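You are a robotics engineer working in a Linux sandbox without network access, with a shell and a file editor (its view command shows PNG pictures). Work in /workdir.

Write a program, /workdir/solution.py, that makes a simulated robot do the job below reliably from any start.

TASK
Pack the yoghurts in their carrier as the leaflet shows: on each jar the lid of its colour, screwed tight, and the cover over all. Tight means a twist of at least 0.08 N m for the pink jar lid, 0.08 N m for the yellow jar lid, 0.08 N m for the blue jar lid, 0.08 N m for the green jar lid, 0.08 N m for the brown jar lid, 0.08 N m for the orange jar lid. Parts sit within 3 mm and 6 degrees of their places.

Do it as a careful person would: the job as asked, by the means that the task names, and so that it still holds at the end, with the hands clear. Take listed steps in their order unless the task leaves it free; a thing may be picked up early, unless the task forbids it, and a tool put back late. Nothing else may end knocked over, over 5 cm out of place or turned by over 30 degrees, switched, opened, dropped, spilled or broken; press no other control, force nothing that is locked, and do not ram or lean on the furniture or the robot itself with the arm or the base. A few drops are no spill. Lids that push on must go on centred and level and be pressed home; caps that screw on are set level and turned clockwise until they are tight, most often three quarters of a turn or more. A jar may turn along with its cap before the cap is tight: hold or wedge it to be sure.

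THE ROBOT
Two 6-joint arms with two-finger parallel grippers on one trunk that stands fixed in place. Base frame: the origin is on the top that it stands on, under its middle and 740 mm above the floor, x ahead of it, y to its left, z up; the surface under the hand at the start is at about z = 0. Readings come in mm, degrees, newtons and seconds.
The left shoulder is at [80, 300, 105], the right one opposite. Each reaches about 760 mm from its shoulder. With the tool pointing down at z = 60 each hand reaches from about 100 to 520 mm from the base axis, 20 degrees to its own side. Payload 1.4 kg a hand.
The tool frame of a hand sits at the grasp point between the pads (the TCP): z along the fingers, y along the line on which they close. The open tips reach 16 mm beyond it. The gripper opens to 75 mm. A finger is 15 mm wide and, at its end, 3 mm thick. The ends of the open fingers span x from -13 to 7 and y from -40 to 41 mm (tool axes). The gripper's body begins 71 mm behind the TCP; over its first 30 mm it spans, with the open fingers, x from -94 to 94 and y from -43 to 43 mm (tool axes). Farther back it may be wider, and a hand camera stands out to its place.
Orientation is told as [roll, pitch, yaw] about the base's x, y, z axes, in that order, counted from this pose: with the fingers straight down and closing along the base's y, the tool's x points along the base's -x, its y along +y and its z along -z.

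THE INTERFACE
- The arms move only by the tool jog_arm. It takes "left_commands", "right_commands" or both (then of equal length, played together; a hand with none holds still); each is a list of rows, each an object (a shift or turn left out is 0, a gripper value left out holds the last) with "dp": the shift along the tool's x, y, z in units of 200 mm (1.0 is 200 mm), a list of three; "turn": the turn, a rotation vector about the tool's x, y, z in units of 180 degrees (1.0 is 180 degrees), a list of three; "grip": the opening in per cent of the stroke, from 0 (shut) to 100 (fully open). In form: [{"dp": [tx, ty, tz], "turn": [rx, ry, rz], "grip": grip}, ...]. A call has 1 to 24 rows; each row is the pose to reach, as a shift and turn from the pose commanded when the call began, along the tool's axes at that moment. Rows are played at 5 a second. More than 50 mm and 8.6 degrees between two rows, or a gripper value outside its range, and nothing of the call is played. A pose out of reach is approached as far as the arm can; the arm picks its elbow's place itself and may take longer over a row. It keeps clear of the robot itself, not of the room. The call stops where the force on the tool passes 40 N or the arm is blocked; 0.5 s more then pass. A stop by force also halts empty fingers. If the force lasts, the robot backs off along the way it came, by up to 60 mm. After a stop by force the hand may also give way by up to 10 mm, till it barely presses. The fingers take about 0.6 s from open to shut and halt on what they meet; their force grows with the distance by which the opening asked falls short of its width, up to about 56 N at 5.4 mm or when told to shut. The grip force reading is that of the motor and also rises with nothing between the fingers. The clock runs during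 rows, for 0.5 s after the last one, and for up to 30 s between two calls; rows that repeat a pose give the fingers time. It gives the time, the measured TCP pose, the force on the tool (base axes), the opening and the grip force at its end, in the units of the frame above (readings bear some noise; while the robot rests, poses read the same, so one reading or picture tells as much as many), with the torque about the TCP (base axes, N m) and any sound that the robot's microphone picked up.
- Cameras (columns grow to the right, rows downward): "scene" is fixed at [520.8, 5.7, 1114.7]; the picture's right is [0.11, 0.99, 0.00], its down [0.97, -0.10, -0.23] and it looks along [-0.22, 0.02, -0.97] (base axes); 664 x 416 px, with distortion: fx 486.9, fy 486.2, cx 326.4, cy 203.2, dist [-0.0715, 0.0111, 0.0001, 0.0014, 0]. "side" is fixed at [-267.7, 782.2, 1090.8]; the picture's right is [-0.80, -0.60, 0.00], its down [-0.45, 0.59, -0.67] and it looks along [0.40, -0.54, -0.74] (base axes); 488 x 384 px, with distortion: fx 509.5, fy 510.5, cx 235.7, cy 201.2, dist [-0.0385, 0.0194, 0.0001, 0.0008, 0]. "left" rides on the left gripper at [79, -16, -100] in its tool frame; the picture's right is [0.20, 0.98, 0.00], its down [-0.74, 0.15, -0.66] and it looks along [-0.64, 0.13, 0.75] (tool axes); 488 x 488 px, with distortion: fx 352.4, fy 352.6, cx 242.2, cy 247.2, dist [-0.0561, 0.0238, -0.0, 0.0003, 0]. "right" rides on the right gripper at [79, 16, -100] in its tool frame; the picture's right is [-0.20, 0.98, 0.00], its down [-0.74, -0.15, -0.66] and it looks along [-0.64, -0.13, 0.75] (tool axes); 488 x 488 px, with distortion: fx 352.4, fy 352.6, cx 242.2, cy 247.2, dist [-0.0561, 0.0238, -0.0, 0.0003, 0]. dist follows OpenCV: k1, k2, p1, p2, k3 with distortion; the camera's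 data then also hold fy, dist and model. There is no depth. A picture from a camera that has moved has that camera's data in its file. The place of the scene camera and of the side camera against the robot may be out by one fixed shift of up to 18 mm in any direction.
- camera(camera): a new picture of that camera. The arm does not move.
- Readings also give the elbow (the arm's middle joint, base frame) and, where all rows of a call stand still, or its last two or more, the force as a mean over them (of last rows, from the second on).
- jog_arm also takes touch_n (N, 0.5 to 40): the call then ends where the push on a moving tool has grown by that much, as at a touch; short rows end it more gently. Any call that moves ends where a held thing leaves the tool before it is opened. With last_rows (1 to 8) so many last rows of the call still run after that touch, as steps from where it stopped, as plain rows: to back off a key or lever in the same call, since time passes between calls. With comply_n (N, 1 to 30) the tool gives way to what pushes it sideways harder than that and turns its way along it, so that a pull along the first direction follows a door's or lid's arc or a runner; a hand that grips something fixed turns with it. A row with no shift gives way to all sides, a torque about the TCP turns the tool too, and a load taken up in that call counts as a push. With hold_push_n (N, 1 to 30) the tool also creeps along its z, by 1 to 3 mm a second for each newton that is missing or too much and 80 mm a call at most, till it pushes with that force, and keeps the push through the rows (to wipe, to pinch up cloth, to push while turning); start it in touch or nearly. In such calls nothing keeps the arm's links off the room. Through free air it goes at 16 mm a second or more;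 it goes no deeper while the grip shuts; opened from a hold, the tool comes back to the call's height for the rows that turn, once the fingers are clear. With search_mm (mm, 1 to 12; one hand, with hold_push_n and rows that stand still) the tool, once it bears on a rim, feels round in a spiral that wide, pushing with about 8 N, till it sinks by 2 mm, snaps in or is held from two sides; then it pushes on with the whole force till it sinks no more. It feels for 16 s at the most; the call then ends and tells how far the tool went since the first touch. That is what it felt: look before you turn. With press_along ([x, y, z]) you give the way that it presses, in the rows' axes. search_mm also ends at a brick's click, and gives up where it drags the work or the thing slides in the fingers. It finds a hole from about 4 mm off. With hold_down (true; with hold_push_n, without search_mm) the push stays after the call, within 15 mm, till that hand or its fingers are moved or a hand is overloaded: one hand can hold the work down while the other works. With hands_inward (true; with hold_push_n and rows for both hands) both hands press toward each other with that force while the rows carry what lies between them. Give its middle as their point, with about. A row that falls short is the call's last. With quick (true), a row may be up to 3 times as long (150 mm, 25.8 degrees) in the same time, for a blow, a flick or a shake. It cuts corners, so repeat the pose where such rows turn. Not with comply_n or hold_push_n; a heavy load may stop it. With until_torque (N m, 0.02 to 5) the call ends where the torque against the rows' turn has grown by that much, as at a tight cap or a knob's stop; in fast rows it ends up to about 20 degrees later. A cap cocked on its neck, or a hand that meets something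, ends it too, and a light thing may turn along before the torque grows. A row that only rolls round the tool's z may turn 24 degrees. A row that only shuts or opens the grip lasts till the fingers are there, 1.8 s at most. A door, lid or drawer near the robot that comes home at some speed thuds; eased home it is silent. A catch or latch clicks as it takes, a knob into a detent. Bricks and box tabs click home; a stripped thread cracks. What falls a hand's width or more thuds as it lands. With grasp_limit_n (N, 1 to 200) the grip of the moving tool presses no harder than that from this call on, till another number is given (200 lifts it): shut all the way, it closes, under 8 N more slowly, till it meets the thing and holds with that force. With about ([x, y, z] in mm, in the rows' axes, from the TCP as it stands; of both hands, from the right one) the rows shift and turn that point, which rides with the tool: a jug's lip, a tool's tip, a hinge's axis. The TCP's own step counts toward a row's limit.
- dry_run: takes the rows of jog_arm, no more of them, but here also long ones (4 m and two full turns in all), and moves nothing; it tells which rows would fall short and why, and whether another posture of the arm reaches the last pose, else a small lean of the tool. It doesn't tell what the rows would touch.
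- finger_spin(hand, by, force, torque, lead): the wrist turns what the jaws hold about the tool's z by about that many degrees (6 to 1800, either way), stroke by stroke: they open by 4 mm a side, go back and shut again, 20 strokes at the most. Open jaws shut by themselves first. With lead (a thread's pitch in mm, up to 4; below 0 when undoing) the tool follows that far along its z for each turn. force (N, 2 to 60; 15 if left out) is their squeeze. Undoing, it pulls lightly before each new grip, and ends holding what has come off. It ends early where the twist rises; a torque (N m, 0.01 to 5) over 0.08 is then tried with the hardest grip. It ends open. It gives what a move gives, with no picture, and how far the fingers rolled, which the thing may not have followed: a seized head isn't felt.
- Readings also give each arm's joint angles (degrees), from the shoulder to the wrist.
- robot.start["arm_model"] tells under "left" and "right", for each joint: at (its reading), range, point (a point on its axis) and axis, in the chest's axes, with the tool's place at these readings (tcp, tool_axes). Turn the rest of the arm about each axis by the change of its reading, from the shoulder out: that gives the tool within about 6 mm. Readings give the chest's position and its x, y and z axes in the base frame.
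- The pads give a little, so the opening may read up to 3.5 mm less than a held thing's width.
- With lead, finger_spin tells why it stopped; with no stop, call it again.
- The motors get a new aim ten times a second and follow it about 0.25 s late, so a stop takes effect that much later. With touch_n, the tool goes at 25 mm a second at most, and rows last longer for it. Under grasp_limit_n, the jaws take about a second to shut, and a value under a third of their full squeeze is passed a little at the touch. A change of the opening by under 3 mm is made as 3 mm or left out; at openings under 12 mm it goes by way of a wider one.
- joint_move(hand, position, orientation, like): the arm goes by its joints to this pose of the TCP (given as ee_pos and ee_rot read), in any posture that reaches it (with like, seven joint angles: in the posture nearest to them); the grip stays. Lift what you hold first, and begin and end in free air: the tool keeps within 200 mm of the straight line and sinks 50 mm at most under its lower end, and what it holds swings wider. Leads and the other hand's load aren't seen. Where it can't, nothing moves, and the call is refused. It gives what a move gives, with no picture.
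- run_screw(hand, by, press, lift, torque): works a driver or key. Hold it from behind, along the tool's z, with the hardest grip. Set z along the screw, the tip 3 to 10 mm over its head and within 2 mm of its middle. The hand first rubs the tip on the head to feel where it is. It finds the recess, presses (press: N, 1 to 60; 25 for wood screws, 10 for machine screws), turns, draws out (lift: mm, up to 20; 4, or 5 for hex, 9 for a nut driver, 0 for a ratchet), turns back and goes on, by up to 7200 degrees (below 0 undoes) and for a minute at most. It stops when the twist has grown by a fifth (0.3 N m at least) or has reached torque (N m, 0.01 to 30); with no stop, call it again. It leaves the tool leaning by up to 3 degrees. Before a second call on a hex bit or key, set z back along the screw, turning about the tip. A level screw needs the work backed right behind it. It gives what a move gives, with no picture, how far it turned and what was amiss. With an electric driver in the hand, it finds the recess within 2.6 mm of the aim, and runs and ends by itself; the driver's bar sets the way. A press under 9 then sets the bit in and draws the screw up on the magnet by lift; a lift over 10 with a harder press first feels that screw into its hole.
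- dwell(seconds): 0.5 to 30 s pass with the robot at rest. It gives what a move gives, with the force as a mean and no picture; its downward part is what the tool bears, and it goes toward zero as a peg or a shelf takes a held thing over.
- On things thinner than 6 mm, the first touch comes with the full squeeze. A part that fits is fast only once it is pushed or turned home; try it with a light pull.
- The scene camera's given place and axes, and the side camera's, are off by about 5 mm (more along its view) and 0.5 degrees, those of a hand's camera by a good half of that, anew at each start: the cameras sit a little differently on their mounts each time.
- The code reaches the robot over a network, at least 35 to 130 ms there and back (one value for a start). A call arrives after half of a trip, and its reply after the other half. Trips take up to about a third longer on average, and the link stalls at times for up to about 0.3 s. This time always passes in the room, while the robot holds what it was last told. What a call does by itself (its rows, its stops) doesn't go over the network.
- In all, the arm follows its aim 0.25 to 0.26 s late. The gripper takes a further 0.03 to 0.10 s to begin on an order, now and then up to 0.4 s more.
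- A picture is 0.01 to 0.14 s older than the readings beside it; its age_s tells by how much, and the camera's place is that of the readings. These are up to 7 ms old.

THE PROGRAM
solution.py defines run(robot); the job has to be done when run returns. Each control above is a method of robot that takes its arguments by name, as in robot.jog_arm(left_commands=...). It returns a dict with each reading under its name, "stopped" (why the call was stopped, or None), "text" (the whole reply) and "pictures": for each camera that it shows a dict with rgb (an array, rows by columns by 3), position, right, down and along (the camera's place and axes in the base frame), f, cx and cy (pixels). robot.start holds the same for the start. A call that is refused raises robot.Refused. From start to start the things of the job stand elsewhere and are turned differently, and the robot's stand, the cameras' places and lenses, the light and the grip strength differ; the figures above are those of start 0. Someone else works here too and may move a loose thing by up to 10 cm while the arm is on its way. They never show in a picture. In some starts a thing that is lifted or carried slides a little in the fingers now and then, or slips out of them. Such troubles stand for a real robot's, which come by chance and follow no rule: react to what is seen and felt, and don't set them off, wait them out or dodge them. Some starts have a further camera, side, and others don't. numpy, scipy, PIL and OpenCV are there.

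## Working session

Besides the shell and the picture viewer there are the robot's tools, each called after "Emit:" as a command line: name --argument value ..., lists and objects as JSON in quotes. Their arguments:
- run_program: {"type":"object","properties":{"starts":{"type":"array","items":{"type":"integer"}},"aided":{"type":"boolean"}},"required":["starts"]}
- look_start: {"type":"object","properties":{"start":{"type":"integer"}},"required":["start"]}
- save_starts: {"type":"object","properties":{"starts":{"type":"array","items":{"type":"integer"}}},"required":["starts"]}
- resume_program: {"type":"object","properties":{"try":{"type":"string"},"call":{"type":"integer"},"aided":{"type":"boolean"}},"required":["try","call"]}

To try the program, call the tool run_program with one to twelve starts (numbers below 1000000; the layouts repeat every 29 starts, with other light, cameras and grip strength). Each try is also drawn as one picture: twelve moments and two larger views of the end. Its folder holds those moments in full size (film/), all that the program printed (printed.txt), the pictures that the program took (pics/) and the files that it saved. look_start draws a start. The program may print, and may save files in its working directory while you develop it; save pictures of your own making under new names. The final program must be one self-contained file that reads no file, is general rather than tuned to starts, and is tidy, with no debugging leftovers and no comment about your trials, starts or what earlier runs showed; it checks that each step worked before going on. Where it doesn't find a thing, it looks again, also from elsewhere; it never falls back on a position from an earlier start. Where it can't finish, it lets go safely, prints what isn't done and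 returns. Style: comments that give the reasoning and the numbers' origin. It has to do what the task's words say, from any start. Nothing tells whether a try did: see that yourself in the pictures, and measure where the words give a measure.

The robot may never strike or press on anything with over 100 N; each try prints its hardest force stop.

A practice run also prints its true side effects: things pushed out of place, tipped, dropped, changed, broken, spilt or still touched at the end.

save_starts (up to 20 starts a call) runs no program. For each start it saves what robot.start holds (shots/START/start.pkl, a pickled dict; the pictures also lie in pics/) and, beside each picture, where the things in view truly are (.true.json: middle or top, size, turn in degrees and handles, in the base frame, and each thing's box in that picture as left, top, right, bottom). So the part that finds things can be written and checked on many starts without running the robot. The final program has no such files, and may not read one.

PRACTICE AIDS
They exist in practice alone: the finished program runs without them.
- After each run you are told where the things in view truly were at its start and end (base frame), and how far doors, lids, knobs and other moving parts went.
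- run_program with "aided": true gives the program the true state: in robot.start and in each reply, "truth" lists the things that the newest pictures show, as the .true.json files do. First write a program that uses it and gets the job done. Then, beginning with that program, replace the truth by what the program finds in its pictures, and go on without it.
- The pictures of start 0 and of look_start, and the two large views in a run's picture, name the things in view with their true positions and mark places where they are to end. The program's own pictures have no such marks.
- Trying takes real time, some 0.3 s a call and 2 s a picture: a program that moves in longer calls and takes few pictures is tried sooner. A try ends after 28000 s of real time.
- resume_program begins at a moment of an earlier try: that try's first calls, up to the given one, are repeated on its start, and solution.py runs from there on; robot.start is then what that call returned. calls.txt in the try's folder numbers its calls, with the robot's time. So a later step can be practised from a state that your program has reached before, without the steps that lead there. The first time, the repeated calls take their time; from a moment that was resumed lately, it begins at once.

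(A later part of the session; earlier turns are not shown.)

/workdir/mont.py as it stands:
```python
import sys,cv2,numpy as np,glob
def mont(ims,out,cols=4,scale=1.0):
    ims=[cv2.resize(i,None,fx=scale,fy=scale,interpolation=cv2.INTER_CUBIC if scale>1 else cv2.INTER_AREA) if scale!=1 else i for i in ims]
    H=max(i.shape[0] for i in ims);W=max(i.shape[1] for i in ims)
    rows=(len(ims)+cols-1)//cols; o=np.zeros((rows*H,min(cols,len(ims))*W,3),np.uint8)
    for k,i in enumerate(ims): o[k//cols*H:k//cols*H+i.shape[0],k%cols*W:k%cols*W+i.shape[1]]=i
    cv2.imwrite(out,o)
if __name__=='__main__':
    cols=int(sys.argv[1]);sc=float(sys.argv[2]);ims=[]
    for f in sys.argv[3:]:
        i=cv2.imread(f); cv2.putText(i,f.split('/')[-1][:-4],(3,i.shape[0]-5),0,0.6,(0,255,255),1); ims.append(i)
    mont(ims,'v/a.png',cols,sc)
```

```bash
cd /workdir && cat src/70_look.py src/75_track.py
```

```text
# ---------------------------------------------------------------- moving about and looking

class Observer:
    """Moves the arms through free air and keeps the room up to date with what their cameras see."""

    def __init__(self, robot):
        self.link, self.room = Link(robot), Room()
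        self.arms = self.room.arms = [Arm(self.link, 'left'), Arm(self.link, 'right')]
        self.carrier, self.cover = Thing('carrier'), Thing('cover')
        self.jars = {colour: Thing('jar', colour) for colour in POCKETS}
        self.lids = {colour: Thing('lid', colour) for colour in POCKETS}
        self.room.things = [self.carrier, self.cover, *self.jars.values(), *self.lids.values()]
        self.lens = {}                          # for each arm a view that stands for any taken with open fingers
        self.sightings, self.watched_from = [], []

    def free_arms(self):
        return [arm for arm in self.arms if not arm.held]

    def shoot(self, arm):
        picture = self.link.call('camera', camera=arm.name)['pictures'][arm.name]
        blockers = [prism for other in self.arms for prism in (other.trunk(other.q) if other is arm else other.prisms(other.q))]
        view = View(arm, picture, blockers)
        self.notice(view)
        return view

    def travel(self, arm, q, opening=None):
        """Takes an arm to these joint angles, after the other one has made way."""
        for other in self.arms:
            if other is not arm:
                self.park(other)
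        self.move(arm, q, opening)

    def move(self, arm, q, opening=None):
        if np.isnan(q).any():
            raise Trouble(f'a pose is out of the {arm.name} arm\'s reach')
        path = route(self.room, arm, arm.clamp(q), max(arm.width, opening or 0))
        if path is None:
            raise Trouble(f'the {arm.name} arm has no free way')
        arm.follow(path[1:], 30. if arm.held else 40., opening)
        arm.find_aim()

    def park(self, arm):
        if not arm.parked and not arm.has_cover:
            self.move(arm, PARKED)

    def viewpoints(self, arm, targets, distances):
        """Joint angles from which the arm can safely look at one of the targets, with a cost for each."""
        q = arm.solve(np.concatenate([sweet_poses(arm, target, distances) for target in targets]))
        q = q[arm.slack(q) > 1]
        q = q[altitude(arm, q) > SAFE_HEIGHT]
        gap = self.room.clearance(arm, q, FULL_OPENING)
        return q[gap > 14], (crowding(gap, AMPLE) + .3 * crowding(arm.slack(q), 8))[gap > 14]

    def in_sight(self, arm, q, points, ignore=()):
        """For each row of joint angles and each point: whether it would show, and the way from it to the camera."""
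        lens = self.lens[arm]
        tool, shoulder, elbow = skeleton(arm.base, q)[:3]
        camera = tool @ lens.eye
        roomy = lens.cached('roomy', lambda: cv2.erode(lens.free, np.ones((21, 21))))
        shows = sample(roomy, lens.pixels(carry(inv(camera), points))) > .5
        way = camera[:, None, :3, 3] - points
        row, point = np.nonzero(shows)
        steps = np.minimum([20, 40, 65, 95, 130, 170, 220, 280], norm(way[row, point])[:, None])
        probes = points[point, None] + unit(way[row, point])[:, None] * steps[..., None]
        offset, upper = probes - shoulder[row, None], unit(elbow - shoulder)[row, None]
        along = np.clip((offset * upper).sum(-1, keepdims=True), 0, UPPER_ARM)
        balls = np.concatenate([probes, np.zeros(probes.shape[:-1] + (1,))], -1)
        clear = gaps(balls, self.room.obstacles(arm, ignore) + arm.pedestal()) > 6
        shows[row, point] = (clear & (norm(offset - along * upper) > 55)).all(1)
        return shows, way

    def look_from(self, arm, q, cost):
        """A view from the cheapest of these joint angles that the arm can get to."""
        for k in np.argsort(cost)[:4]:
            try:
                self.travel(arm, q[k], FULL_OPENING)
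            except Trouble as trouble:
                print(trouble)
                continue
            return self.shoot(arm)
        return None

    def wake(self):
        """The hands start just over the things, so they first rise."""
        for arm in self.arms:
            self.lens[arm] = self.shoot(arm)
            arm.follow([arm.q + [0, -14, 0, 0, 0, 0]], opening=FULL_OPENING)
            arm.find_aim()

    def note_carrier(self, view, search=True):
        at = see_carrier(view, self.carrier.at, search=search) if view else None
        if at is not None:
            self.sightings.append((view, inv(view.at) @ at))
            self.carrier.at = at
        return at is not None

    def recalibrate(self, views=()):
        self.carrier.at = calibrate(self.arms, self.sightings)
        for arm in self.arms:
            arm.landmark = self.carrier.at
        for view in (*self.lens.values(), *views):
            view.update()

    def find_carrier(self, arm):
        for x, y in (360, 30), (470, 60), (340, -130), (340, 190), (240, 20), (480, -150), (480, 220):
            q, cost = self.viewpoints(arm, [(x, y, 48)], (320, 380))
            slant = angle_between(arm.forward(q)[:, :3, 3] - (x, y, 48), UP)
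            if self.note_carrier(self.look_from(arm, q, cost + (slant / 25) ** 2 + (norm(q - arm.q) / 150) ** 2)):
                return True
        return False

    def calibrate_on_carrier(self):
        """Views of the carrier with the wrist turned every way tell the joints' offsets from the camera's."""
        views = []
        for arm in self.arms:
            if self.carrier.at is None and not self.find_carrier(arm):
                continue
            for lean, roll, distance, slant in ((0, 0, 300, 36), (0, 85, 230, 24), (35, 30, 220, 45),
                                                (0, 0, 220, 60), (-35, -30, 220, 45), (0, -85, 230, 24)):
                top = carry(self.carrier.at, CARRIER_TOP * UP[None])
                q, cost = self.viewpoints(arm, top, (200, 230, 260, 300, 360))
                way = (arm.forward(q) @ told_eye(arm.side))[:, :3, 3] - top
                cost += (((q[:, 4] - lean) / 14) ** 2 + ((q[:, 5] - roll) / 30) ** 2 +
                         ((norm(way) - distance) / 60) ** 2 + ((angle_between(way, UP) - slant) / 20) ** 2)
                views.append(self.look_from(arm, q, cost))
                if not self.note_carrier(views[-1]):
                    self.find_carrier(arm)
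        if len(self.sightings) < 4:
            raise Trouble('the carrier was not found')
        views = [view for view in views if view]
        self.recalibrate(views)
        return views

    def sweep(self, cells, looks=1.6, earlier=()):
        """Takes a few views in which each of the cells shows about so many times, and yields them one by one."""
        def worth(arm, q):
            shows, way = self.in_sight(arm, q, cells)
            slant = np.interp(angle_between(way, UP), (10, 28, 48, 68), (.4, 1, 1, 0))      # bands show from the side
            return shows * np.minimum(1, 340 / norm(way)) ** 2 * slant

        need = np.full(len(cells), looks)
        for view in earlier:
            need -= .5 * worth(view.arm, (view.q_read + view.arm.offsets)[None])[0]
        random, pool = np.random.default_rng(len(self.sightings) + int(self.link.readings['time'])), []
        for arm in self.free_arms():
            own = cells[norm((cells - arm.base)[:, :2]) < 620]
            if len(own):
                targets = own[random.permutation(len(own))[:40]]
                q, cost = self.viewpoints(arm, targets, (220, 290, 350, 410))
                picked = random.permutation(len(q))[:900]
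                pool += zip([arm] * len(picked), q[picked], 1 / (1 + .3 * cost[picked]), worth(arm, q[picked]))
        chosen = []
        while pool and len(chosen) < 20:
            need = np.maximum(need, 0)
            gains = [share * (np.minimum(seen, need) * need).sum() for _, _, share, seen in pool]
            if max(gains) < min(2.5, .1 * len(cells)):
                break
            chosen.append(pool.pop(int(np.argmax(gains))))
            need -= chosen[-1][3]
        for arm in sorted(self.arms, key=lambda a: -abs(a.q - PARKED).max()):
            todo = [q for owner, q, _, _ in chosen if owner is arm]
            while todo:
                q = todo.pop(int(np.argmin([norm(q - arm.q) for q in todo])))
                view = self.look_from(arm, q[None], [0])
                if view:
                    yield view

    def table_cells(self):
        x, y = combinations(np.arange(90, 601, 42.5), np.arange(-420, 461, 40))
        return np.c_[x, y, np.full(len(x), 25.)]


# ---------------------------------------------------------------- knowing where the things are

class Tracker(Observer):
    """Finds the things, and checks in every picture that they are still where they were."""

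    def in_the_way(self, *but):
        """Prisms round the things that may hide something, a little lean so that they spare their own edges."""
        prisms = [prism for thing in self.room.things if thing.at is not None and thing not in but
                  for prism in thing.prisms(less=2.5)]
        return prisms + [prism for arm in self.arms if arm.held not in but for prism in arm.load_prisms(arm.q)]

    def survey(self):
        self.wake()
        views = self.calibrate_on_carrier()
        for view in self.sweep(self.table_cells(), earlier=list(views)):
            views.append(view)
            self.note_carrier(view, search=False)
        self.recalibrate(views)
        self.sightings.clear()
        self.room.board = see_board(views)
        self.room.leaflets, self.room.wall = see_fixtures(views, self.room.board)
        self.find([thing for thing in self.room.things if thing.at is None], views)

    def resting(self, thing, at):
        """A prior for a thing that seems to stand flat, or None. Only on the board's rim is a slight tilt real."""
        floor, to_rim = (value[0] for value in self.room.floor_under(at[None, :3, 3]))
        height = floor + {'jar': JAR_HALF[2], 'lid': LID_HALF, 'cover': COVER_HALF[2]}[thing.kind]
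        if tilt(at) > (14 if to_rim > 36 else 8) or at[2, 3] > height + 14:
            return None
        spread = 2.5 if to_rim > 6 else 12
        return lambda poses: np.c_[np.degrees(poses[:, :2, 2]), (poses[:, 2, 3] - height) / spread]

    def track(self, thing, views):
        """Updates a loose thing's pose, if the last of these views shows it about where it was."""
        prisms = self.in_the_way(thing)
        at, share = refit(thing, thing.at, views, self.resting(thing, thing.at), prisms)
        if share > .45:
            thing.at, thing.doubted = thing.alike(at, thing.at), False
        return share > .45

    def packed(self):
        return [thing for thing in self.room.things if thing.seat is not None]

    def laden_outline(self, at, view):
        """What is packed hides some of the carrier's edges, but has edges of its own."""
        parts = [edges for thing in self.packed() for edges in moved_edges(outline_of(thing), at, thing.seat, view)]
        for edges in parts:
            edges.weight *= .5
        return carrier_outline(at, view) + parts

    def put_carrier(self, at):
        self.carrier.at = at
        for thing in self.packed():
            thing.at = at @ thing.seat

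    def track_carrier(self, view):
        """Refines the carrier's pose from whatever shows of it, and tells whether nothing speaks against it.

        From one posture to the next an arm finds it within 1.5 mm and half a degree of the same place."""
        arm = view.arm
        self.put_carrier(arm.landmark)
        at, support = snap(arm.landmark, [view], self.laden_outline, (7, 5, 3, 2, 2),
                           staying_near(arm.landmark, 1.5, .5), self.in_the_way(self.carrier))
        on_steps, seen = support[0]
        if on_steps < .45 * (seen - 15):
            return False
        self.put_carrier(at)
        arm.landmark = arm.landmark @ twist(untwist(inv(arm.landmark) @ at) * on_steps / (on_steps + 100))
        return True

    def search_carrier(self, view):
        """Looks for the carrier anywhere in a view, and tells whether it is there."""
        others = self.in_the_way(self.carrier, *self.packed())
        at = see_carrier(view, view.arm.landmark, True, outline=self.laden_outline, prisms=lambda at: others + [
            prism for thing in self.packed() for prism in thing.prisms(at @ thing.seat, 2.5)])
        if at is None:
            return False
        moved = untwist(inv(view.arm.landmark) @ at)
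        if norm(moved[:2]) > 3 or abs(moved[5]) > 1:
            for arm in self.arms:
                arm.landmark = arm.landmark @ shift(*moved[:2]) @ turn(2, moved[5])
        self.put_carrier(view.arm.landmark)
        return True

    def track_held(self, view):
        """Updates the pose of the held lid or jar in the hand, where it may have slid or swung between the pads."""
        arm, thing = view.arm, view.arm.held
        across, play = (thing.side_held(arm.grip), 1.5) if arm.holds_squarely else (arm.grip[1, :3], 8)

        def colour_at(grips, loops):
            return np.array(loops[thing.kind].overlap(loop_pose(thing, view.tool @ grips), view, thing.colour))

        def size(grips):
            return (norm(arm.grip[:3, 3] - view.eye[:3, 3]) / norm(grips[..., :3, 3] - view.eye[:3, 3])) ** 2

        def fit(grip, reaches):
            def between_pads(poses):
                now = inv(view.tool) @ poses
                return np.c_[now[:, 1, 3] / 1.5, np.degrees(now[:, 1, :3] - across) / play,
                             (now[:, :3, 3] - grip[:3, 3]) / 5, np.degrees(now[:, :3, 2] - grip[:3, 2]) / 5]

            at, share = refit(thing, view.tool @ grip, [view], between_pads, reaches=reaches, held=True)
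            grip = inv(view.tool) @ at
            shown, coloured = colour_at(grip, SIDES)
            return share * coloured / (shown + 30) * min(size(grip), 1), grip

        worth, grip = fit(arm.grip, (3, 2, 1.5, 1, 1))
        if worth < .65:
            slips = np.array(combinations(*[np.arange(-21, 22, 3)] * 2, np.arange(-40, 41, 8)))
            grips = shift(slips[0], 0, slips[1]) @ pose(p=arm.grip[:3, 3]) @ turn(1, slips[2]) @ pose(arm.grip[:3, :3])
            gain = size(grips) * ([-.5, 1] @ (colour_at(grips, SIDES) + colour_at(grips, LOOPS)))
            gain -= [1, 1, .25] @ slips ** 2 / 12
            worth += .03
            for count in range(24):
                best = np.argmax(gain)
                gain[[1, 1, .2] @ (slips - slips[:, [best]]) ** 2 < 50] = -np.inf
                worth, grip = max((worth, grip), fit(grips[best], (4, 3, 2, 1, 1)), key=lambda fit: fit[0])
                if worth > .72 - count / 200:
                    break
        if norm(untwist(inv(grip) @ arm.grip)[:5]) > 3:         # the prior has held it back
            worth, grip = max((worth - .05, grip), fit(grip, (3, 2, 1, 1)), key=lambda fit: fit[0])
        if worth > .5:
            arm.grip = thing.alike(grip, arm.grip)
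        return worth > .5

    def track_cover(self, view, guess, swing_axis=None):
        """The pose of the cover over the carrier, or None. The guess rests on the other arm's calibration, and
        the cover may have swung between that arm's pads."""
        def fit(start):
            at, support = snap(start, [view], hovering_outline(self.carrier.at), (10, 7, 4, 2.5, 1.5, 1.5),
                               staying_near(start, 4, 1.5), self.in_the_way(self.cover))
            return support[0, 0] / (support[0, 1] + 6), at

        share, at = fit(guess)
        if share < .65 and swing_axis is not None:
            swings = swing_axis @ shift(*combinations((-10, 0, 10), [0], (0, 7))) @ turn(1, np.c_[[-12, -6, 0, 6, 12]])
            fits = [fit(start) for start in (swings @ inv(swing_axis) @ guess).reshape(-1, 4, 4)]
            share, at = max([(share + .05, at)] + fits, key=lambda fit: fit[0])
        return at if share > .45 else None

    def notice(self, view):
        """Doubts the things that should show plainly in this view and don't."""
        for thing in self.room.things if self.room.board is not None else ():
            if thing.at is None or thing.seat is not None or thing.doubted or thing.doubts > 1:
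                continue
            if norm(thing.at[:3, 3] - view.at[:3, 3]) > 400:
                continue
            prisms = self.in_the_way(thing)
            if thing.kind in LOOPS:
                at, loop = loop_pose(thing, thing.at), LOOPS[thing.kind]
                shown, coloured = loop.overlap(at, view, thing.colour)
                gone = shown > 450 and coloured < .2 * shown and not hidden(view, carry(at, loop.ring[::4]), prisms).any()
            else:
                outline = cover_outline if thing is self.cover else carrier_outline
                on_steps, seen = snap(thing.at, [view], outline, (5, 3, 1.5), level_prior(2), prisms)[1][0]
                gone = seen > (50 if thing is self.cover else 120) and on_steps < .4 * seen
            if gone:
                thing.doubt()

    def look_closely(self, place, thing, unlike=(), arm=None):
        """A view of a thing at a place, from a side unlike the given camera positions, by this arm if it can."""
        large = thing.kind not in LOOPS
        points = sunflower(12) * 125 + np.outer(np.resize([-45, 45], 12), UP) if large else sunflower(12) * 42
        points = place + np.r_[np.zeros((1, 3)), points]
        axis = UP if thing.at is None else thing.at[:3, 2]
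        options = []
        for candidate in self.free_arms():
            q, cost = self.viewpoints(candidate, [place], (260, 310, 360) if large else (180, 215, 250, 300, 360))
            if len(q):
                shows, way = self.in_sight(candidate, q, points, [thing])
                cost += 10 * (1 - shows.mean(1)) + (norm(way[:, 0]) / (260 if large else 170)) ** 2
                cost += 4 * crowding(np.sin(np.radians(angle_between(way[:, 0], axis))), .7)
                cost += sum(3 * crowding(angle_between(way[:, 0], camera - place), 45) for camera in unlike)
                options.append((candidate, q, cost + (norm(q - candidate.q) / 200) ** 2 + 2 * (candidate is not arm)))
        for option in sorted(options, key=lambda option: option[2].min()):
            view = self.look_from(*option)
            if view:
                return [view]
        return []

    def look_twice(self, place, thing, arm=None):
        views = self.look_closely(place, thing, arm=arm)
        return views + self.look_closely(place, thing, [view.at[:3, 3] for view in views], arm)

    def weigh_mouth(self, jar, at, views):
        """The pose with the mouth at the end that all looks so far speak for. A good look is worth about 0.06."""
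        jar.evidence = min(jar.evidence + mouth_up(jar.colour, loop_pose(jar, at), views) * min(len(views), 2), .3)
        at, jar.evidence = at if jar.evidence >= 0 else upended(at), abs(jar.evidence)
        return at

    def accept(self, thing, worth, at, views):
        if worth <= .35:
            return False
        if thing is not self.cover:
            views = best_views(views, at[:3, 3], thing.colour)
        if thing.kind == 'jar':
            along = 0 if thing.at is None else thing.at[:3, 2] @ at[:3, 2]
            if abs(along) < .85:
                thing.evidence = .1 * (tilt(at) < 65)
            at = self.weigh_mouth(thing, upended(at) if along <= -.85 else at, views)
        thing.at = at
        self.track(thing, views)
        thing.doubted = worth < .5
        return True

    def identify(self, things, views):
        """Finds these things in the views. Places that have a missing colour but no clear shape get a closer look."""
        if self.cover in things:
            self.accept(self.cover, *see_cover(views, self.room, self.carrier.at), views[-1:])
        unclear = []
        for colour in POCKETS:
            pair = self.lids[colour], self.jars[colour]

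            def missing():
                return [thing for thing in pair if thing in things and thing.at is None]

            def known():
                return [thing for thing in pair if thing.at is not None]

            for place in colour_places(views, colour, self.room, known) if missing() else ():
                worth, at, thing = max(((*find_pot(thing, place, views), thing) for thing in missing()),
                                       key=lambda fit: fit[0])
                if not self.accept(thing, worth, at, views):
                    unclear.append((place, pair))
                if not missing():
                    break
        for place, pair in unclear:
            missing = [thing for thing in pair if thing in things and thing.at is None]
            close = self.look_twice(place, missing[0]) if missing else []
            known = [thing for thing in pair if thing.at is not None]
            for place in colour_places(close, pair[0].colour, self.room, lambda: known):
                worth, at, thing = max(((*find_pot(thing, place, close), thing) for thing in missing),
                                       key=lambda fit: fit[0])
                if self.accept(thing, worth, at, close):
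                    break

    def find(self, things, views=(), near=None):
        """Looks for things: in the given views, near a place, and then all over the table, twice."""
        for thing in things:
            thing.at, thing.doubted = None, False
        cells = self.table_cells()
        areas = [cells, cells] if near is None else [cells[norm((cells - near)[:, :2]) < 150], cells, cells]
        views = list(views)
        while True:
            if views:
                self.identify([thing for thing in things if thing.at is None], views)
            if not areas or all(thing.at is not None for thing in things):
                return
            views = list(self.sweep(areas.pop(0), 2.))

    def find_carrier_again(self):
        tried, self.carrier.doubted = [], False
        for way in 0, 0, 100, 100, 100:
            place = self.carrier.at[:3, 3] + way * rot(2, 120 * len(tried))[:, 0]
            for view in self.look_closely(place, self.carrier, tried):
                if self.search_carrier(view):
                    return
                tried.append(view.at[:3, 3])
        raise Trouble('the carrier was not found again')

    def locate(self, thing, arm=None, unlike=()):
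        """Makes sure of a loose thing's pose by looking at it anew, and gives the views that show it."""
        for _ in range(2):
            if thing.at is None:
                self.find([thing])
            if thing.at is None:
                break
            before = thing.at
            views = self.look_closely(before[:3, 3], thing, unlike, arm)
            sure = views and not thing.doubted and (thing.kind != 'jar' or tilt(before) < 30)
            if sure and self.track(thing, views) and norm(untwist(inv(before) @ thing.at)) < 9:
                return views
            views += self.look_closely(before[:3, 3], thing, [view.at[:3, 3] for view in views], arm)
            if views:
                fit = fit_cover(before, views) if thing is self.cover else find_pot(thing, before[:3, 3], views)
                if self.accept(thing, *fit, views):
                    thing.doubted = False
                    thing.doubts *= norm((thing.at - before)[:3, 3]) < 15
                    return views
            self.find([thing], views, before[:3, 3])
        thing.losses += 1
        raise Trouble(f'the {thing.name} was not found')

    def review(self):
        """Looks after the things that are in doubt."""
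        for thing in self.room.things:
            if thing.doubted and thing is self.carrier:
                self.find_carrier_again()
            elif thing.doubted and thing.at is not None:
                self.locate(thing)
```

```bash
cd /workdir && sed -n '1,400p' runs/021_start36/log.txt | grep -v "stroke" | cut -c1-200 | sed -n '60,190p'
```

```text
[270] take -> w 49.7 pitch -60 h 15 grip [12.9  0.1  7. ] yellow jar [ 289. -147.   79.] tilt 90 err [-3. -3.  3.] truetilt 89
[272] look_at_work -> off seat [ 18.6 -16.   88.6] tilt 3.5 yaw -1.0 grip [12.1  0.   7.2] pitch -59 h 14 | true off seat [ 19.4 -16.6  88.5] yaw -1 tilt 3
[278] look_at_work -> off seat [-0.   0.7 41.8] tilt 0.5 yaw -0.3 grip [11.9 -0.   7.3] pitch -59 h 14 | true off seat [ 0.2  0.1 40.5] yaw 0 tilt 1
[279] sink -> at [-2.6  2.1 29.2] tilt 1.2 yaw 0.1 F [0.3, -0.5, 0.7]
[281] feel_round -> at [-0.4  0.2 19. ] tilt 0.2 yaw -0.1 F [-0.8, -0.6, -2.6]
[286] pack -> True true off seat [-0.8  0.   0.5] yaw 0 tilt 0
[286] pack ==== blue jar real 746 cpu 88 mem 306
[292] locate -> 2 views blue jar [146.  63.  38.] tilt 1 err [-2. -1. -0.] truetilt 0
[293] take left pitch -15 h 16 askew 0
[303] take -> w 49.9 pitch -15 h 15 grip [ 3.1 -0.3 14.5] blue jar [141.  77.  85.] tilt 2 err [-1. -1.  0.] truetilt 1
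[305] look_at_work -> off seat [-17.9 -17.5  91.9] tilt 2.6 yaw 0.4 grip [ 3.2 -0.2 14.4] pitch -15 h 15 | true off seat [-17.4 -17.9  91.5] yaw 0 tilt 3
[310] look_at_work -> off seat [-0.  -0.7 39. ] tilt 0.1 yaw -0.0 grip [ 3.2 -0.2 14.5] pitch -15 h 15 | true off seat [ 0.4 -0.6 37.5] yaw 0 tilt 0
[311] sink -> at [ 0.  -0.2 17.4] tilt 0.5 yaw 0.2 F [-1.6, 0.6, -3.4]
[316] pack -> True true off seat [ 0.4 -0.6  0.5] yaw 0 tilt 0
[316] pack ==== green jar real 816 cpu 93 mem 306
[319] locate -> 1 views green jar [ 403. -301.   52.] tilt 0 err [-3. -3.  2.] truetilt 0
[319] take right pitch -45 h 16 askew 0
[331] take -> w 49.7 pitch -46 h 15 grip [ 9.1 -0.  12. ] green jar [ 377. -281.   83.] tilt 3 err [-3. -3.  3.] truetilt 2
[333] look_at_work -> off seat [22.8 -8.5 82.4] tilt 1.4 yaw -0.6 grip [ 9.1 -0.  12.2] pitch -46 h 15 | true off seat [23.3 -9.8 83.5] yaw -1 tilt 2
[339] look_at_work -> off seat [-0.8  0.8 40.5] tilt 0.4 yaw -0.2 grip [ 9.2  0.  12.2] pitch -46 h 15 | true off seat [ 0.7 -1.4 41.5] yaw -1 tilt 1
[340] sink -> at [ 0.9  0.9 18.2] tilt 0.3 yaw 0.5 F [-1.7, -2.0, -2.9]
[345] pack -> True true off seat [-0.4 -0.4  0.5] yaw 0 tilt 0
[345] pack ==== brown jar real 868 cpu 96 mem 306
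[352] locate -> 2 views brown jar [182. 143.  44.] tilt 1 err [-2. -5. -6.] truetilt 0
[353] take left pitch 0 h 16 askew 0
[363] take -> w 49.7 pitch 0 h 9 grip [1.7 0.1 9.5] brown jar [185. 149. 100.] tilt 1 err [-1.  2. -0.] truetilt 0
[363] set_down [165.  145.   37.5] tilt 0
[376] find ['brown jar']
[380] locate -> 2 views brown jar [106. 144.  25.] tilt 90 err [-1. -1.  0.] truetilt 90
[381] make_room brown jar
[382] there is no way to take the brown jar
[387] locate -> 2 views brown jar [106. 144.  25.] tilt 90 err [-1. -1.  0.] truetilt 90
[388] make_room brown jar
[389] there is no way to take the brown jar
[394] locate -> 2 views brown jar [105. 144.  25.] tilt 89 err [-2. -1.  0.] truetilt 90
[395] make_room brown jar
[396] there is no way to take the brown jar
[401] locate -> 2 views brown jar [105. 144.  25.] tilt 89 err [-2. -1.  0.] truetilt 90
[402] make_room brown jar
[403] there is no way to take the brown jar
[409] locate -> 2 views brown jar [106. 144.  25.] tilt 90 err [-1. -1. -0.] truetilt 90
[411] take left pitch 75 h -8 askew 0
[422] track_held -> not seen
[422] take -> w 49.7 pitch 75 h -7 grip [9.4 0.  6.5] brown jar [ 94. 150.  74.] tilt 89 err [-1. -0.  0.] truetilt 89
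[422] set_down [165. 145.  25.] tilt 90
[424] track_held -> not seen
[434] find ['brown jar']
[446] find ['brown jar']
[506] the brown jar was not found
[510] find ['brown jar']
[521] find ['brown jar']
[536] the brown jar was not found
[536] pack -> False true off seat [ -95.7 -168.2  -30.5] yaw -16 tilt 90
[536] pack ==== orange jar real 1215 cpu 135 mem 306
[539] locate -> 1 views orange jar [ 451. -191.   50.] tilt 0 err [-2. -1. -0.] truetilt 0
[539] take right pitch -15 h 16 askew 0
[549] take -> w 49.7 pitch -15 h 16 grip [ 2.7 -0.1 16.1] orange jar [ 439. -193.   93.] tilt 2 err [-1. -3. -0.] truetilt 1
[551] look_at_work -> off seat [ 34.  -16.4  94.5] tilt 4.7 yaw -0.7 grip [ 2.8 -0.1 16. ] pitch -15 h 16 | true off seat [ 35.3 -17.4  95.5] yaw 0 tilt 5
[556] look_at_work -> off seat [-0.5 -0.3 41.6] tilt 0.4 yaw 0.0 grip [ 2.7 -0.1 16.5] pitch -15 h 17 | true off seat [ 0.1 -1.8 42.5] yaw 0 tilt 1
[557] sink -> at [ 1.4  0.3 16.7] tilt 0.4 yaw 0.5 F [-0.2, -1.2, -3.1]
[562] pack -> True true off seat [-0.   0.2  0.5] yaw 1 tilt 0
[562] pack ==== brown jar real 1273 cpu 138 mem 306
[570] find ['brown jar']
[582] locate -> 2 views brown jar [123. 159.  25.] tilt 90 err [-2. -1. -0.] truetilt 90
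[585] take left pitch 90 h 4 askew 0
[595] track_held -> not seen
[595] take -> w 49.7 pitch 90 h 3 grip [-3.2  0.   1.1] brown jar [123. 162.  74.] tilt 89 err [-1.  0. -1.] truetilt 90
[595] set_down [165. 145.  25.] tilt 90
[608] find ['brown jar']
[618] locate -> 2 views brown jar [156. 141.  32.] tilt 90 err [6. 9. 2.] truetilt 90
[619] take left pitch -120 h 4 askew 0
[622] the brown jar is not where it was
[628] find ['brown jar']
[647] locate -> 2 views brown jar [154. 140.  30.] tilt 90 err [ 4.  8. -0.] truetilt 90
[652] locate -> 2 views brown jar [154. 140.  30.] tilt 91 err [ 4.  8. -0.] truetilt 90
[653] take left pitch 105 h 4 askew 0
[663] track_held -> not seen
[663] take -> w 49.9 pitch 105 h 4 grip [-3.8  0.   0.1] brown jar [141. 163.  69.] tilt 91 err [ 4.  7. -0.] truetilt 89
[663] set_down [165. 145.  25.] tilt 90
[676] locate -> 2 views blue lid [149. -53.   9.] tilt 0 err [-1. -2.  1.] truetilt 0
[682] find ['brown jar']
[699] locate -> 2 views brown jar [122. 162.  24.] tilt 90 err [-2. -1. -1.] truetilt 90
[700] take left pitch -60 h 16 askew 0
[710] track_held -> not seen
[710] take -> w 49.7 pitch -60 h 17 grip [14.6  0.   7.9] brown jar [120. 138.  70.] tilt 88 err [-1.  2.  3.] truetilt 88
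[712] look_at_work -> off seat [-24.9 -18.7  87. ] tilt 3.8 yaw -1.0 grip [14.5 -0.4  7.4] pitch -59 h 16 | true off seat [-24.8 -20.9  85.5] yaw 0 tilt 4
[717] look_at_work -> off seat [ 0.9  0.1 41.9] tilt 0.3 yaw 0.7 grip [14.5 -0.4  7.3] pitch -59 h 16 | true off seat [-0.1 -1.1 40.5] yaw 1 tilt 0
[718] sink -> at [-0.1  0.  17.6] tilt 0.4 yaw 0.2 F [0.3, -0.9, -1.8]
[723] pack -> True true off seat [1.7 1.  0.5] yaw 0 tilt 0
[723] pack ==== pink lid real 1609 cpu 170 mem 306
[725] locate -> 1 views pink lid [503. -16.  22.] tilt 0 err [-2. -0.  2.] truetilt 0
[725] take left pitch -30 h 12 askew 0
[737] take -> w 47.4 pitch -31 h 10 grip [-1.   0.3 12.3] pink lid [496.   2.  67.] tilt 1 err [ 1. -0.  3.] truetilt 1
[739] look_at_work -> off seat [-0.4 -6.3 32.2] tilt 0.8 yaw -14.6 grip [ 0.2 -0.4 10.7] pitch -31 h 9 | true off seat [-0.5 -7.3 32. ] yaw -44 tilt 1
[744] look_at_work -> off seat [ 0.4 -0.4 22.5] tilt 0.5 yaw -15.1 grip [ 0.4 -0.7 10.3] pitch -31 h 9 | true off seat [ 1.1 -1.1 22. ] yaw -44 tilt 1
[745] sink -> at [0.3 0.7 5.3] tilt 0.7 yaw -14.8 F [-0.8, -0.3, 2.5]
[766] pack -> True true off seat [ 0.  -0.2  0. ] yaw 43 tilt 0
[766] pack ==== yellow lid real 1760 cpu 174 mem 306
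[773] locate -> 2 views yellow lid [ 198. -329.   27.] tilt 2 err [-6. -4.  7.] truetilt 0
[774] take right pitch 0 h 10 askew 0
[785] take -> w 47.6 pitch -3 h 9 grip [1.6 0.  8.4] yellow lid [ 197. -327.   78.] tilt 3 err [-4. -3.  4.] truetilt 0
[785] set_down [165.   82.5   8. ] tilt 0
[806] locate -> 2 views yellow lid [162.  83.  17.] tilt 19 err [-1. -0.  2.] truetilt 19
[812] take right pitch -20 h 12 askew 0
[823] take -> w 47.8 pitch -22 h 10 grip [2.6 0.  9.3] yellow lid [161.  74.  68.] tilt 21 err [-1.  0.  2.] truetilt 19
[825] look_at_work -> off seat [ 4.4 -2.4 36.6] tilt 1.8 yaw 14.8 grip [2.6 0.1 9.4] pitch -21 h 10 | true off seat [ 4.4 -2.6 37. ] yaw -26 tilt 3
[830] look_at_work -> off seat [ 3.5  1.3 23.9] tilt 0.3 yaw 14.7 grip [2.5 0.  9.5] pitch -21 h 10 | true off seat [ 3.1  1.3 25. ] yaw -26 tilt 1
[834] look_at_work -> off seat [ 0.5  2.6 21.2] tilt 0.1 yaw 14.6 grip [2.6 0.  9.4] pitch -21 h 10 | true off seat [ 0.1  1.1 23. ] yaw -26 tilt 1
[835] sink -> at [0.6 0.1 3.4] tilt 0.4 yaw 15.2 F [-3.5, -4.2, -2.8]
[860] pack -> True true off seat [0.2 0.1 0. ] yaw -29 tilt 0
[860] pack ==== blue lid real 1955 cpu 186 mem 306
[863] locate -> 1 views blue lid [150. -51.  11.] tilt 1 err [-0.  0.  3.] truetilt 0
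[863] take right pitch -20 h 12 askew 0
[875] take -> w 47.4 pitch -21 h 11 grip [ 0.9  0.2 11.4] blue lid [159. -64.  57.] tilt 2 err [-0. -1.  0.] truetilt 0
[877] look_at_work -> off seat [ 0.1 -5.4 36.6] tilt 2.1 yaw 1.4 grip [ 1.   0.1 11.4] pitch -21 h 11 | true off seat [ 0.9 -6.6 37. ] yaw -43 tilt 3
[882] look_at_work -> off seat [ 1.2  0.  22.5] tilt 0.3 yaw 0.1 grip [ 1.1  0.1 11.3] pitch -21 h 11 | true off seat [ 1.5 -1.5 23. ] yaw -44 tilt 1
[883] sink -> at [-1.6  1.1  4.2] tilt 0.6 yaw 0.2 F [0.5, 0.1, 1.5]
[904] pack -> True true off seat [0.4 0.4 0. ] yaw 42 tilt 0
[904] pack ==== green lid real 2047 cpu 191 mem 306
[907] locate -> 1 views green lid [ 530. -274.   17.] tilt 15 err [-3. -5.  2.] truetilt 17
[907] take right pitch -30 h 12 askew 0
[919] take -> w 47.6 pitch -30 h 7 grip [-2.2  0.1  9. ] green lid [ 524. -273.   67.] tilt 18 err [-0. -3.  3.] truetilt 18
[919] set_down [ 252.5 -130.    20. ] tilt 0
[929] locate -> 1 views green lid [ 251. -131.   22.] tilt 0 err [-2. -2.  2.] truetilt 0
[929] take left pitch -20 h 12 askew 0
[940] take -> w 47.6 pitch -20 h 10 grip [ 0.9 -0.3 10.4] green lid [ 247. -115.   69.] tilt 1 err [-0. -0.  4.] truetilt 1
[942] look_at_work -> off seat [ 0.2 -2.8 31.4] tilt 0.5 yaw -16.4 grip [ 1.1 -0.5  9.8] pitch -21 h 10 | true off seat [ 1.9 -4.3 31. ] yaw 38 tilt 1
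[947] look_at_work -> off seat [ 0.6  0.  22.6] tilt 0.1 yaw -14.7 grip [ 1.3 -0.5  9.7] pitch -21 h 10 | true off seat [ 0.7 -1.4 22. ] yaw 39 tilt 1
[948] sink -> at [1.1 0.6 5. ] tilt 0.7 yaw -14.8 F [-0.5, 0.5, 5.4]
[964] pack -> True true off seat [ 0.6 -0.4  0. ] yaw 36 tilt 0
[964] pack ==== brown lid real 2167 cpu 199 mem 306
```

```bash
cd /workdir && cat dl.py; head -50 runs/021_start29/log.txt | cut -c1-220
```

```text
"""offline loader"""
import glob,pickle,sys,time,os
for _f in sorted(glob.glob('/workdir/src/*.py')): exec(compile(open(_f).read(),_f,'exec'))
from mont import mont
np.set_printoptions(precision=2,suppress=True,linewidth=220)
class FakeRobot:
    Refused=Exception
    def __init__(s,start): s.start=start
def load_rec(f):
    out=[]
    with open(f,'rb') as h:
        while True:
            try: e=pickle.load(h)
            except EOFError: return out
            out+=e if isinstance(e,list) else [e]
class Run:
    def __init__(s,d):
        s.dir=d if '/' in d else glob.glob('/workdir/runs/'+d)[0]; s.rec=load_rec(s.dir+'/rec.pkl')
    def at(s,k):
        """packer as it stood when call k was made (readings after it); .view if it was a picture"""
        p=Packer(FakeRobot(s.rec[0]['reply'])); p.truth={}
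        for e in s.rec[:k+1]:
            if 'reply' in e:
                p.link.readings.update(e['reply'])
                for t in e['reply'].get('truth') or []: p.truth[t['name']]=t
        st=s.rec[k]['state']; p.by={t.name:t for t in p.room.things}
        for a in p.arms:
            a.__dict__.update(st['arms'][a.name]); a.held=a.held and p.by[a.held]
        for n,v in st['things'].items(): t=p.by[n]; t.at,t.seat,t.doubted,t.doubts=v
        p.room.board,p.room.wall,p.room.leaflets=st['room']
        p.view=s.view(k,p); return p
    def view(s,k,p):
        for c,q in s.rec[k].get('pics',{}).items():
            for a in p.arms:
                if a.name==c:
                    w=[e['reply'][c+'_gripper_width'] for e in s.rec[:k+1] if c+'_gripper_width' in e.get('reply',{})][-1]
                    v=View(a,dict(q,rgb=cv2.imdecode(q['rgb'],1)),[x for o in p.arms for x in (o.trunk(o.q) if o is a else o.prisms(o.q))]); v.opening=w; v.k=k; return v
    def shots(s,tag=''): return [k for k,e in enumerate(s.rec) if e['control']=='camera' and tag in e.get('tag','')]
def bgr(v): return np.ascontiguousarray(v.rgb[...,::-1])
def dots(im,uv,c=(0,0,255),s=1,r=1):
    for p in np.reshape(uv,(-1,2)):
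        if np.isfinite(p).all() and abs(p).max()<5000: cv2.circle(im,tuple(int(x) for x in np.round(((p+.5)*s-.5)*16)),int(16*r),c,-1,cv2.LINE_AA,4)
    return im
def big(im,s): return cv2.resize(im,None,fx=s,fy=s,interpolation=cv2.INTER_CUBIC)
def draw(p,v,s=1,held=True):
    im=big(bgr(v),s)
    for t in p.room.things:
        at=t.at
        for a in p.arms:
            if a.held is t and held: at=a.tool@a.grip
        if at is None: continue
        for e in (carrier_outline if t.kind=='carrier' else outline_of(t))(at,v):
            if len(e.points): dots(im,v.project(carry(at,e.points)),(0,0,255) if t.kind!='carrier' else (255,0,0),s,.8)
    cv2.putText(im,str(v.k),(3,18),0,.6,(0,255,255),2); return im
[66] find ['cover', 'pink jar', 'yellow jar']
[66] survey -> 
   carrier [358.  24.  30.] tilt 1 err [-4. -2.  0.] truetilt 0
   cover [439. 296.  52.] tilt 1 err [-3. -2. -4.] truetilt 0
   pink jar [150. 410.  32.] tilt 89 err [-3. -2.  7.] truetilt 90 doubted
   yellow jar [ 474. -176.   49.] tilt 1 err [-4. -2. -1.] truetilt 0
   blue jar [307. 270.  51.] tilt 1 err [-3. -1.  1.] truetilt 0
   green jar [ 494. -370.   50.] tilt 1 err [-5. -2. -0.] truetilt 0
   brown jar [212.  78.  52.] tilt 1 err [-3. -2.  2.] truetilt 0
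   orange jar [ 317. -365.   51.] tilt 1 err [-6. -4.  1.] truetilt 0
   pink lid [520. -70.  18.] tilt 1 err [-5. -2. -2.] truetilt 0
   yellow lid [ 202. -354.   24.] tilt 1 err [-7. -3.  4.] truetilt 0
   blue lid [ 199. -223.   24.] tilt 0 err [-4. -4.  4.] truetilt 0
   green lid [ 549. -281.   13.] tilt 23 err [-4. -2. -3.] truetilt 22
   brown lid [ 388. -136.   21.] tilt 1 err [-4.  1.  1.] truetilt 0
   orange lid [222. -68.  23.] tilt 1 err [-4. -2.  3.] truetilt 0
[66] pack ==== pink jar real 274 cpu 49 mem 300
[70] locate -> 2 views pink jar [147. 411.  31.] tilt 88 err [-6. -1.  6.] truetilt 90
[75] locate -> 2 views pink jar [149. 411.  31.] tilt 89 err [-4. -1.  6.] truetilt 90
[76] take left pitch 60 h 4 askew 15
[87] take -> w 56.7 pitch 60 h -2 grip [ 1.5 -1.  -1.6] pink jar [123. 416.  75.] tilt 88 err [-9. -3.  7.] truetilt 90
[87] set_down [252.5 370.   49.5] tilt 0
[89] track_held -> not seen
[91] !! the left forearm leant on something, up to 26 N
[92] !! the left forearm leant on something, up to 27 N
[93] !! the left forearm leant on something, up to 4 N
[99] locate -> 1 views pink jar [252. 367.  51.] tilt 1 err [-4. -1.  1.] truetilt 0
[100] take left pitch -15 h 16 askew 0
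[110] take -> w 49.7 pitch -15 h 15 grip [ 4.8 -0.2 14.4] pink jar [246. 375. 100.] tilt 2 err [-2. -1.  2.] truetilt 1
[112] look_at_work -> off seat [-14.8 -24.8  91.5] tilt 3.1 yaw 0.4 grip [ 6.2 -0.2 19.8] pitch -17 h 21 | true off seat [-14.  -25.   92.5] yaw 0 tilt 7
[117] look_at_work -> off seat [ 1.  -0.4 41.1] tilt 1.5 yaw 0.2 grip [ 6.  -0.2 21.2] pitch -18 h 22 | true off seat [ 1.  -1.  42.5] yaw 0 tilt 6
[118] sink -> at [ 2.3  0.6 25.1] tilt 1.1 yaw 0.3 F [2.3, -0.3, 1.2]
[120] feel_round -> at [-2.3 -0.4 16.3] tilt 0.6 yaw 0.1 F [1.1, -0.3, -2.3]
[125] pack -> True true off seat [ 1.  -1.   0.5] yaw 1 tilt 0
[125] pack ==== yellow jar real 433 cpu 58 mem 300
[128] locate -> 1 views yellow jar [ 473. -174.   50.] tilt 0 err [-5. -0. -0.] truetilt 0
[128] take right pitch -45 h 16 askew 0
[140] take -> w 49.7 pitch -46 h 17 grip [12.3 -0.2 11.6] yellow jar [ 446. -195.   78.] tilt 4 err [-1. -3. -2.] truetilt 2
[142] look_at_work -> off seat [ 16.6 -21.3  85.2] tilt 1.8 yaw -0.4 grip [12.4 -0.3 12.1] pitch -47 h 17 | true off seat [ 17.  -22.   85.5] yaw 0 tilt 2
[147] look_at_work -> off seat [-0.4 -1.2 40.8] tilt 0.2 yaw 0.2 grip [12.5 -0.2 11.9] pitch -47 h 17 | true off seat [ 0.  -2.  40.5] yaw 0 tilt 1
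[148] sink -> at [-0.  -0.5 19.2] tilt 0.2 yaw 0.2 F [4.2, 2.0, -1.4]
[153] pack -> True true off seat [-1.   1.   0.5] yaw 0 tilt 0
[153] pack ==== blue jar real 500 cpu 60 mem 300
[157] locate -> 1 views blue jar [307. 269.  50.] tilt 0 err [-3. -2. -0.] truetilt 0
[158] take left pitch -30 h 16 askew 0
[169] take -> w 49.7 pitch -31 h 15 grip [ 5.9 -0.1 14.2] blue jar [281. 272.  91.] tilt 4 err [-1. -1.  1.] truetilt 2
[171] look_at_work -> off seat [-18.  -17.3  90.6] tilt 1.2 yaw -0.1 grip [ 5.9  0.  14.2] pitch -31 h 15 | true off seat [-18.  -17.   90.5] yaw 0 tilt 2
[176] look_at_work -> off seat [ 0.1  0.6 38.2] tilt 1.0 yaw -0.1 grip [ 5.9 -0.  14.8] pitch -32 h 16 | true off seat [ 0.  -1.  39.5] yaw -1 tilt 0
[177] sink -> at [ 1.2  0.4 17.5] tilt 0.1 yaw 0.2 F [3.3, -3.3, -0.2]
[182] pack -> True true off seat [ 1.  -0.   0.5] yaw 0 tilt 0
```

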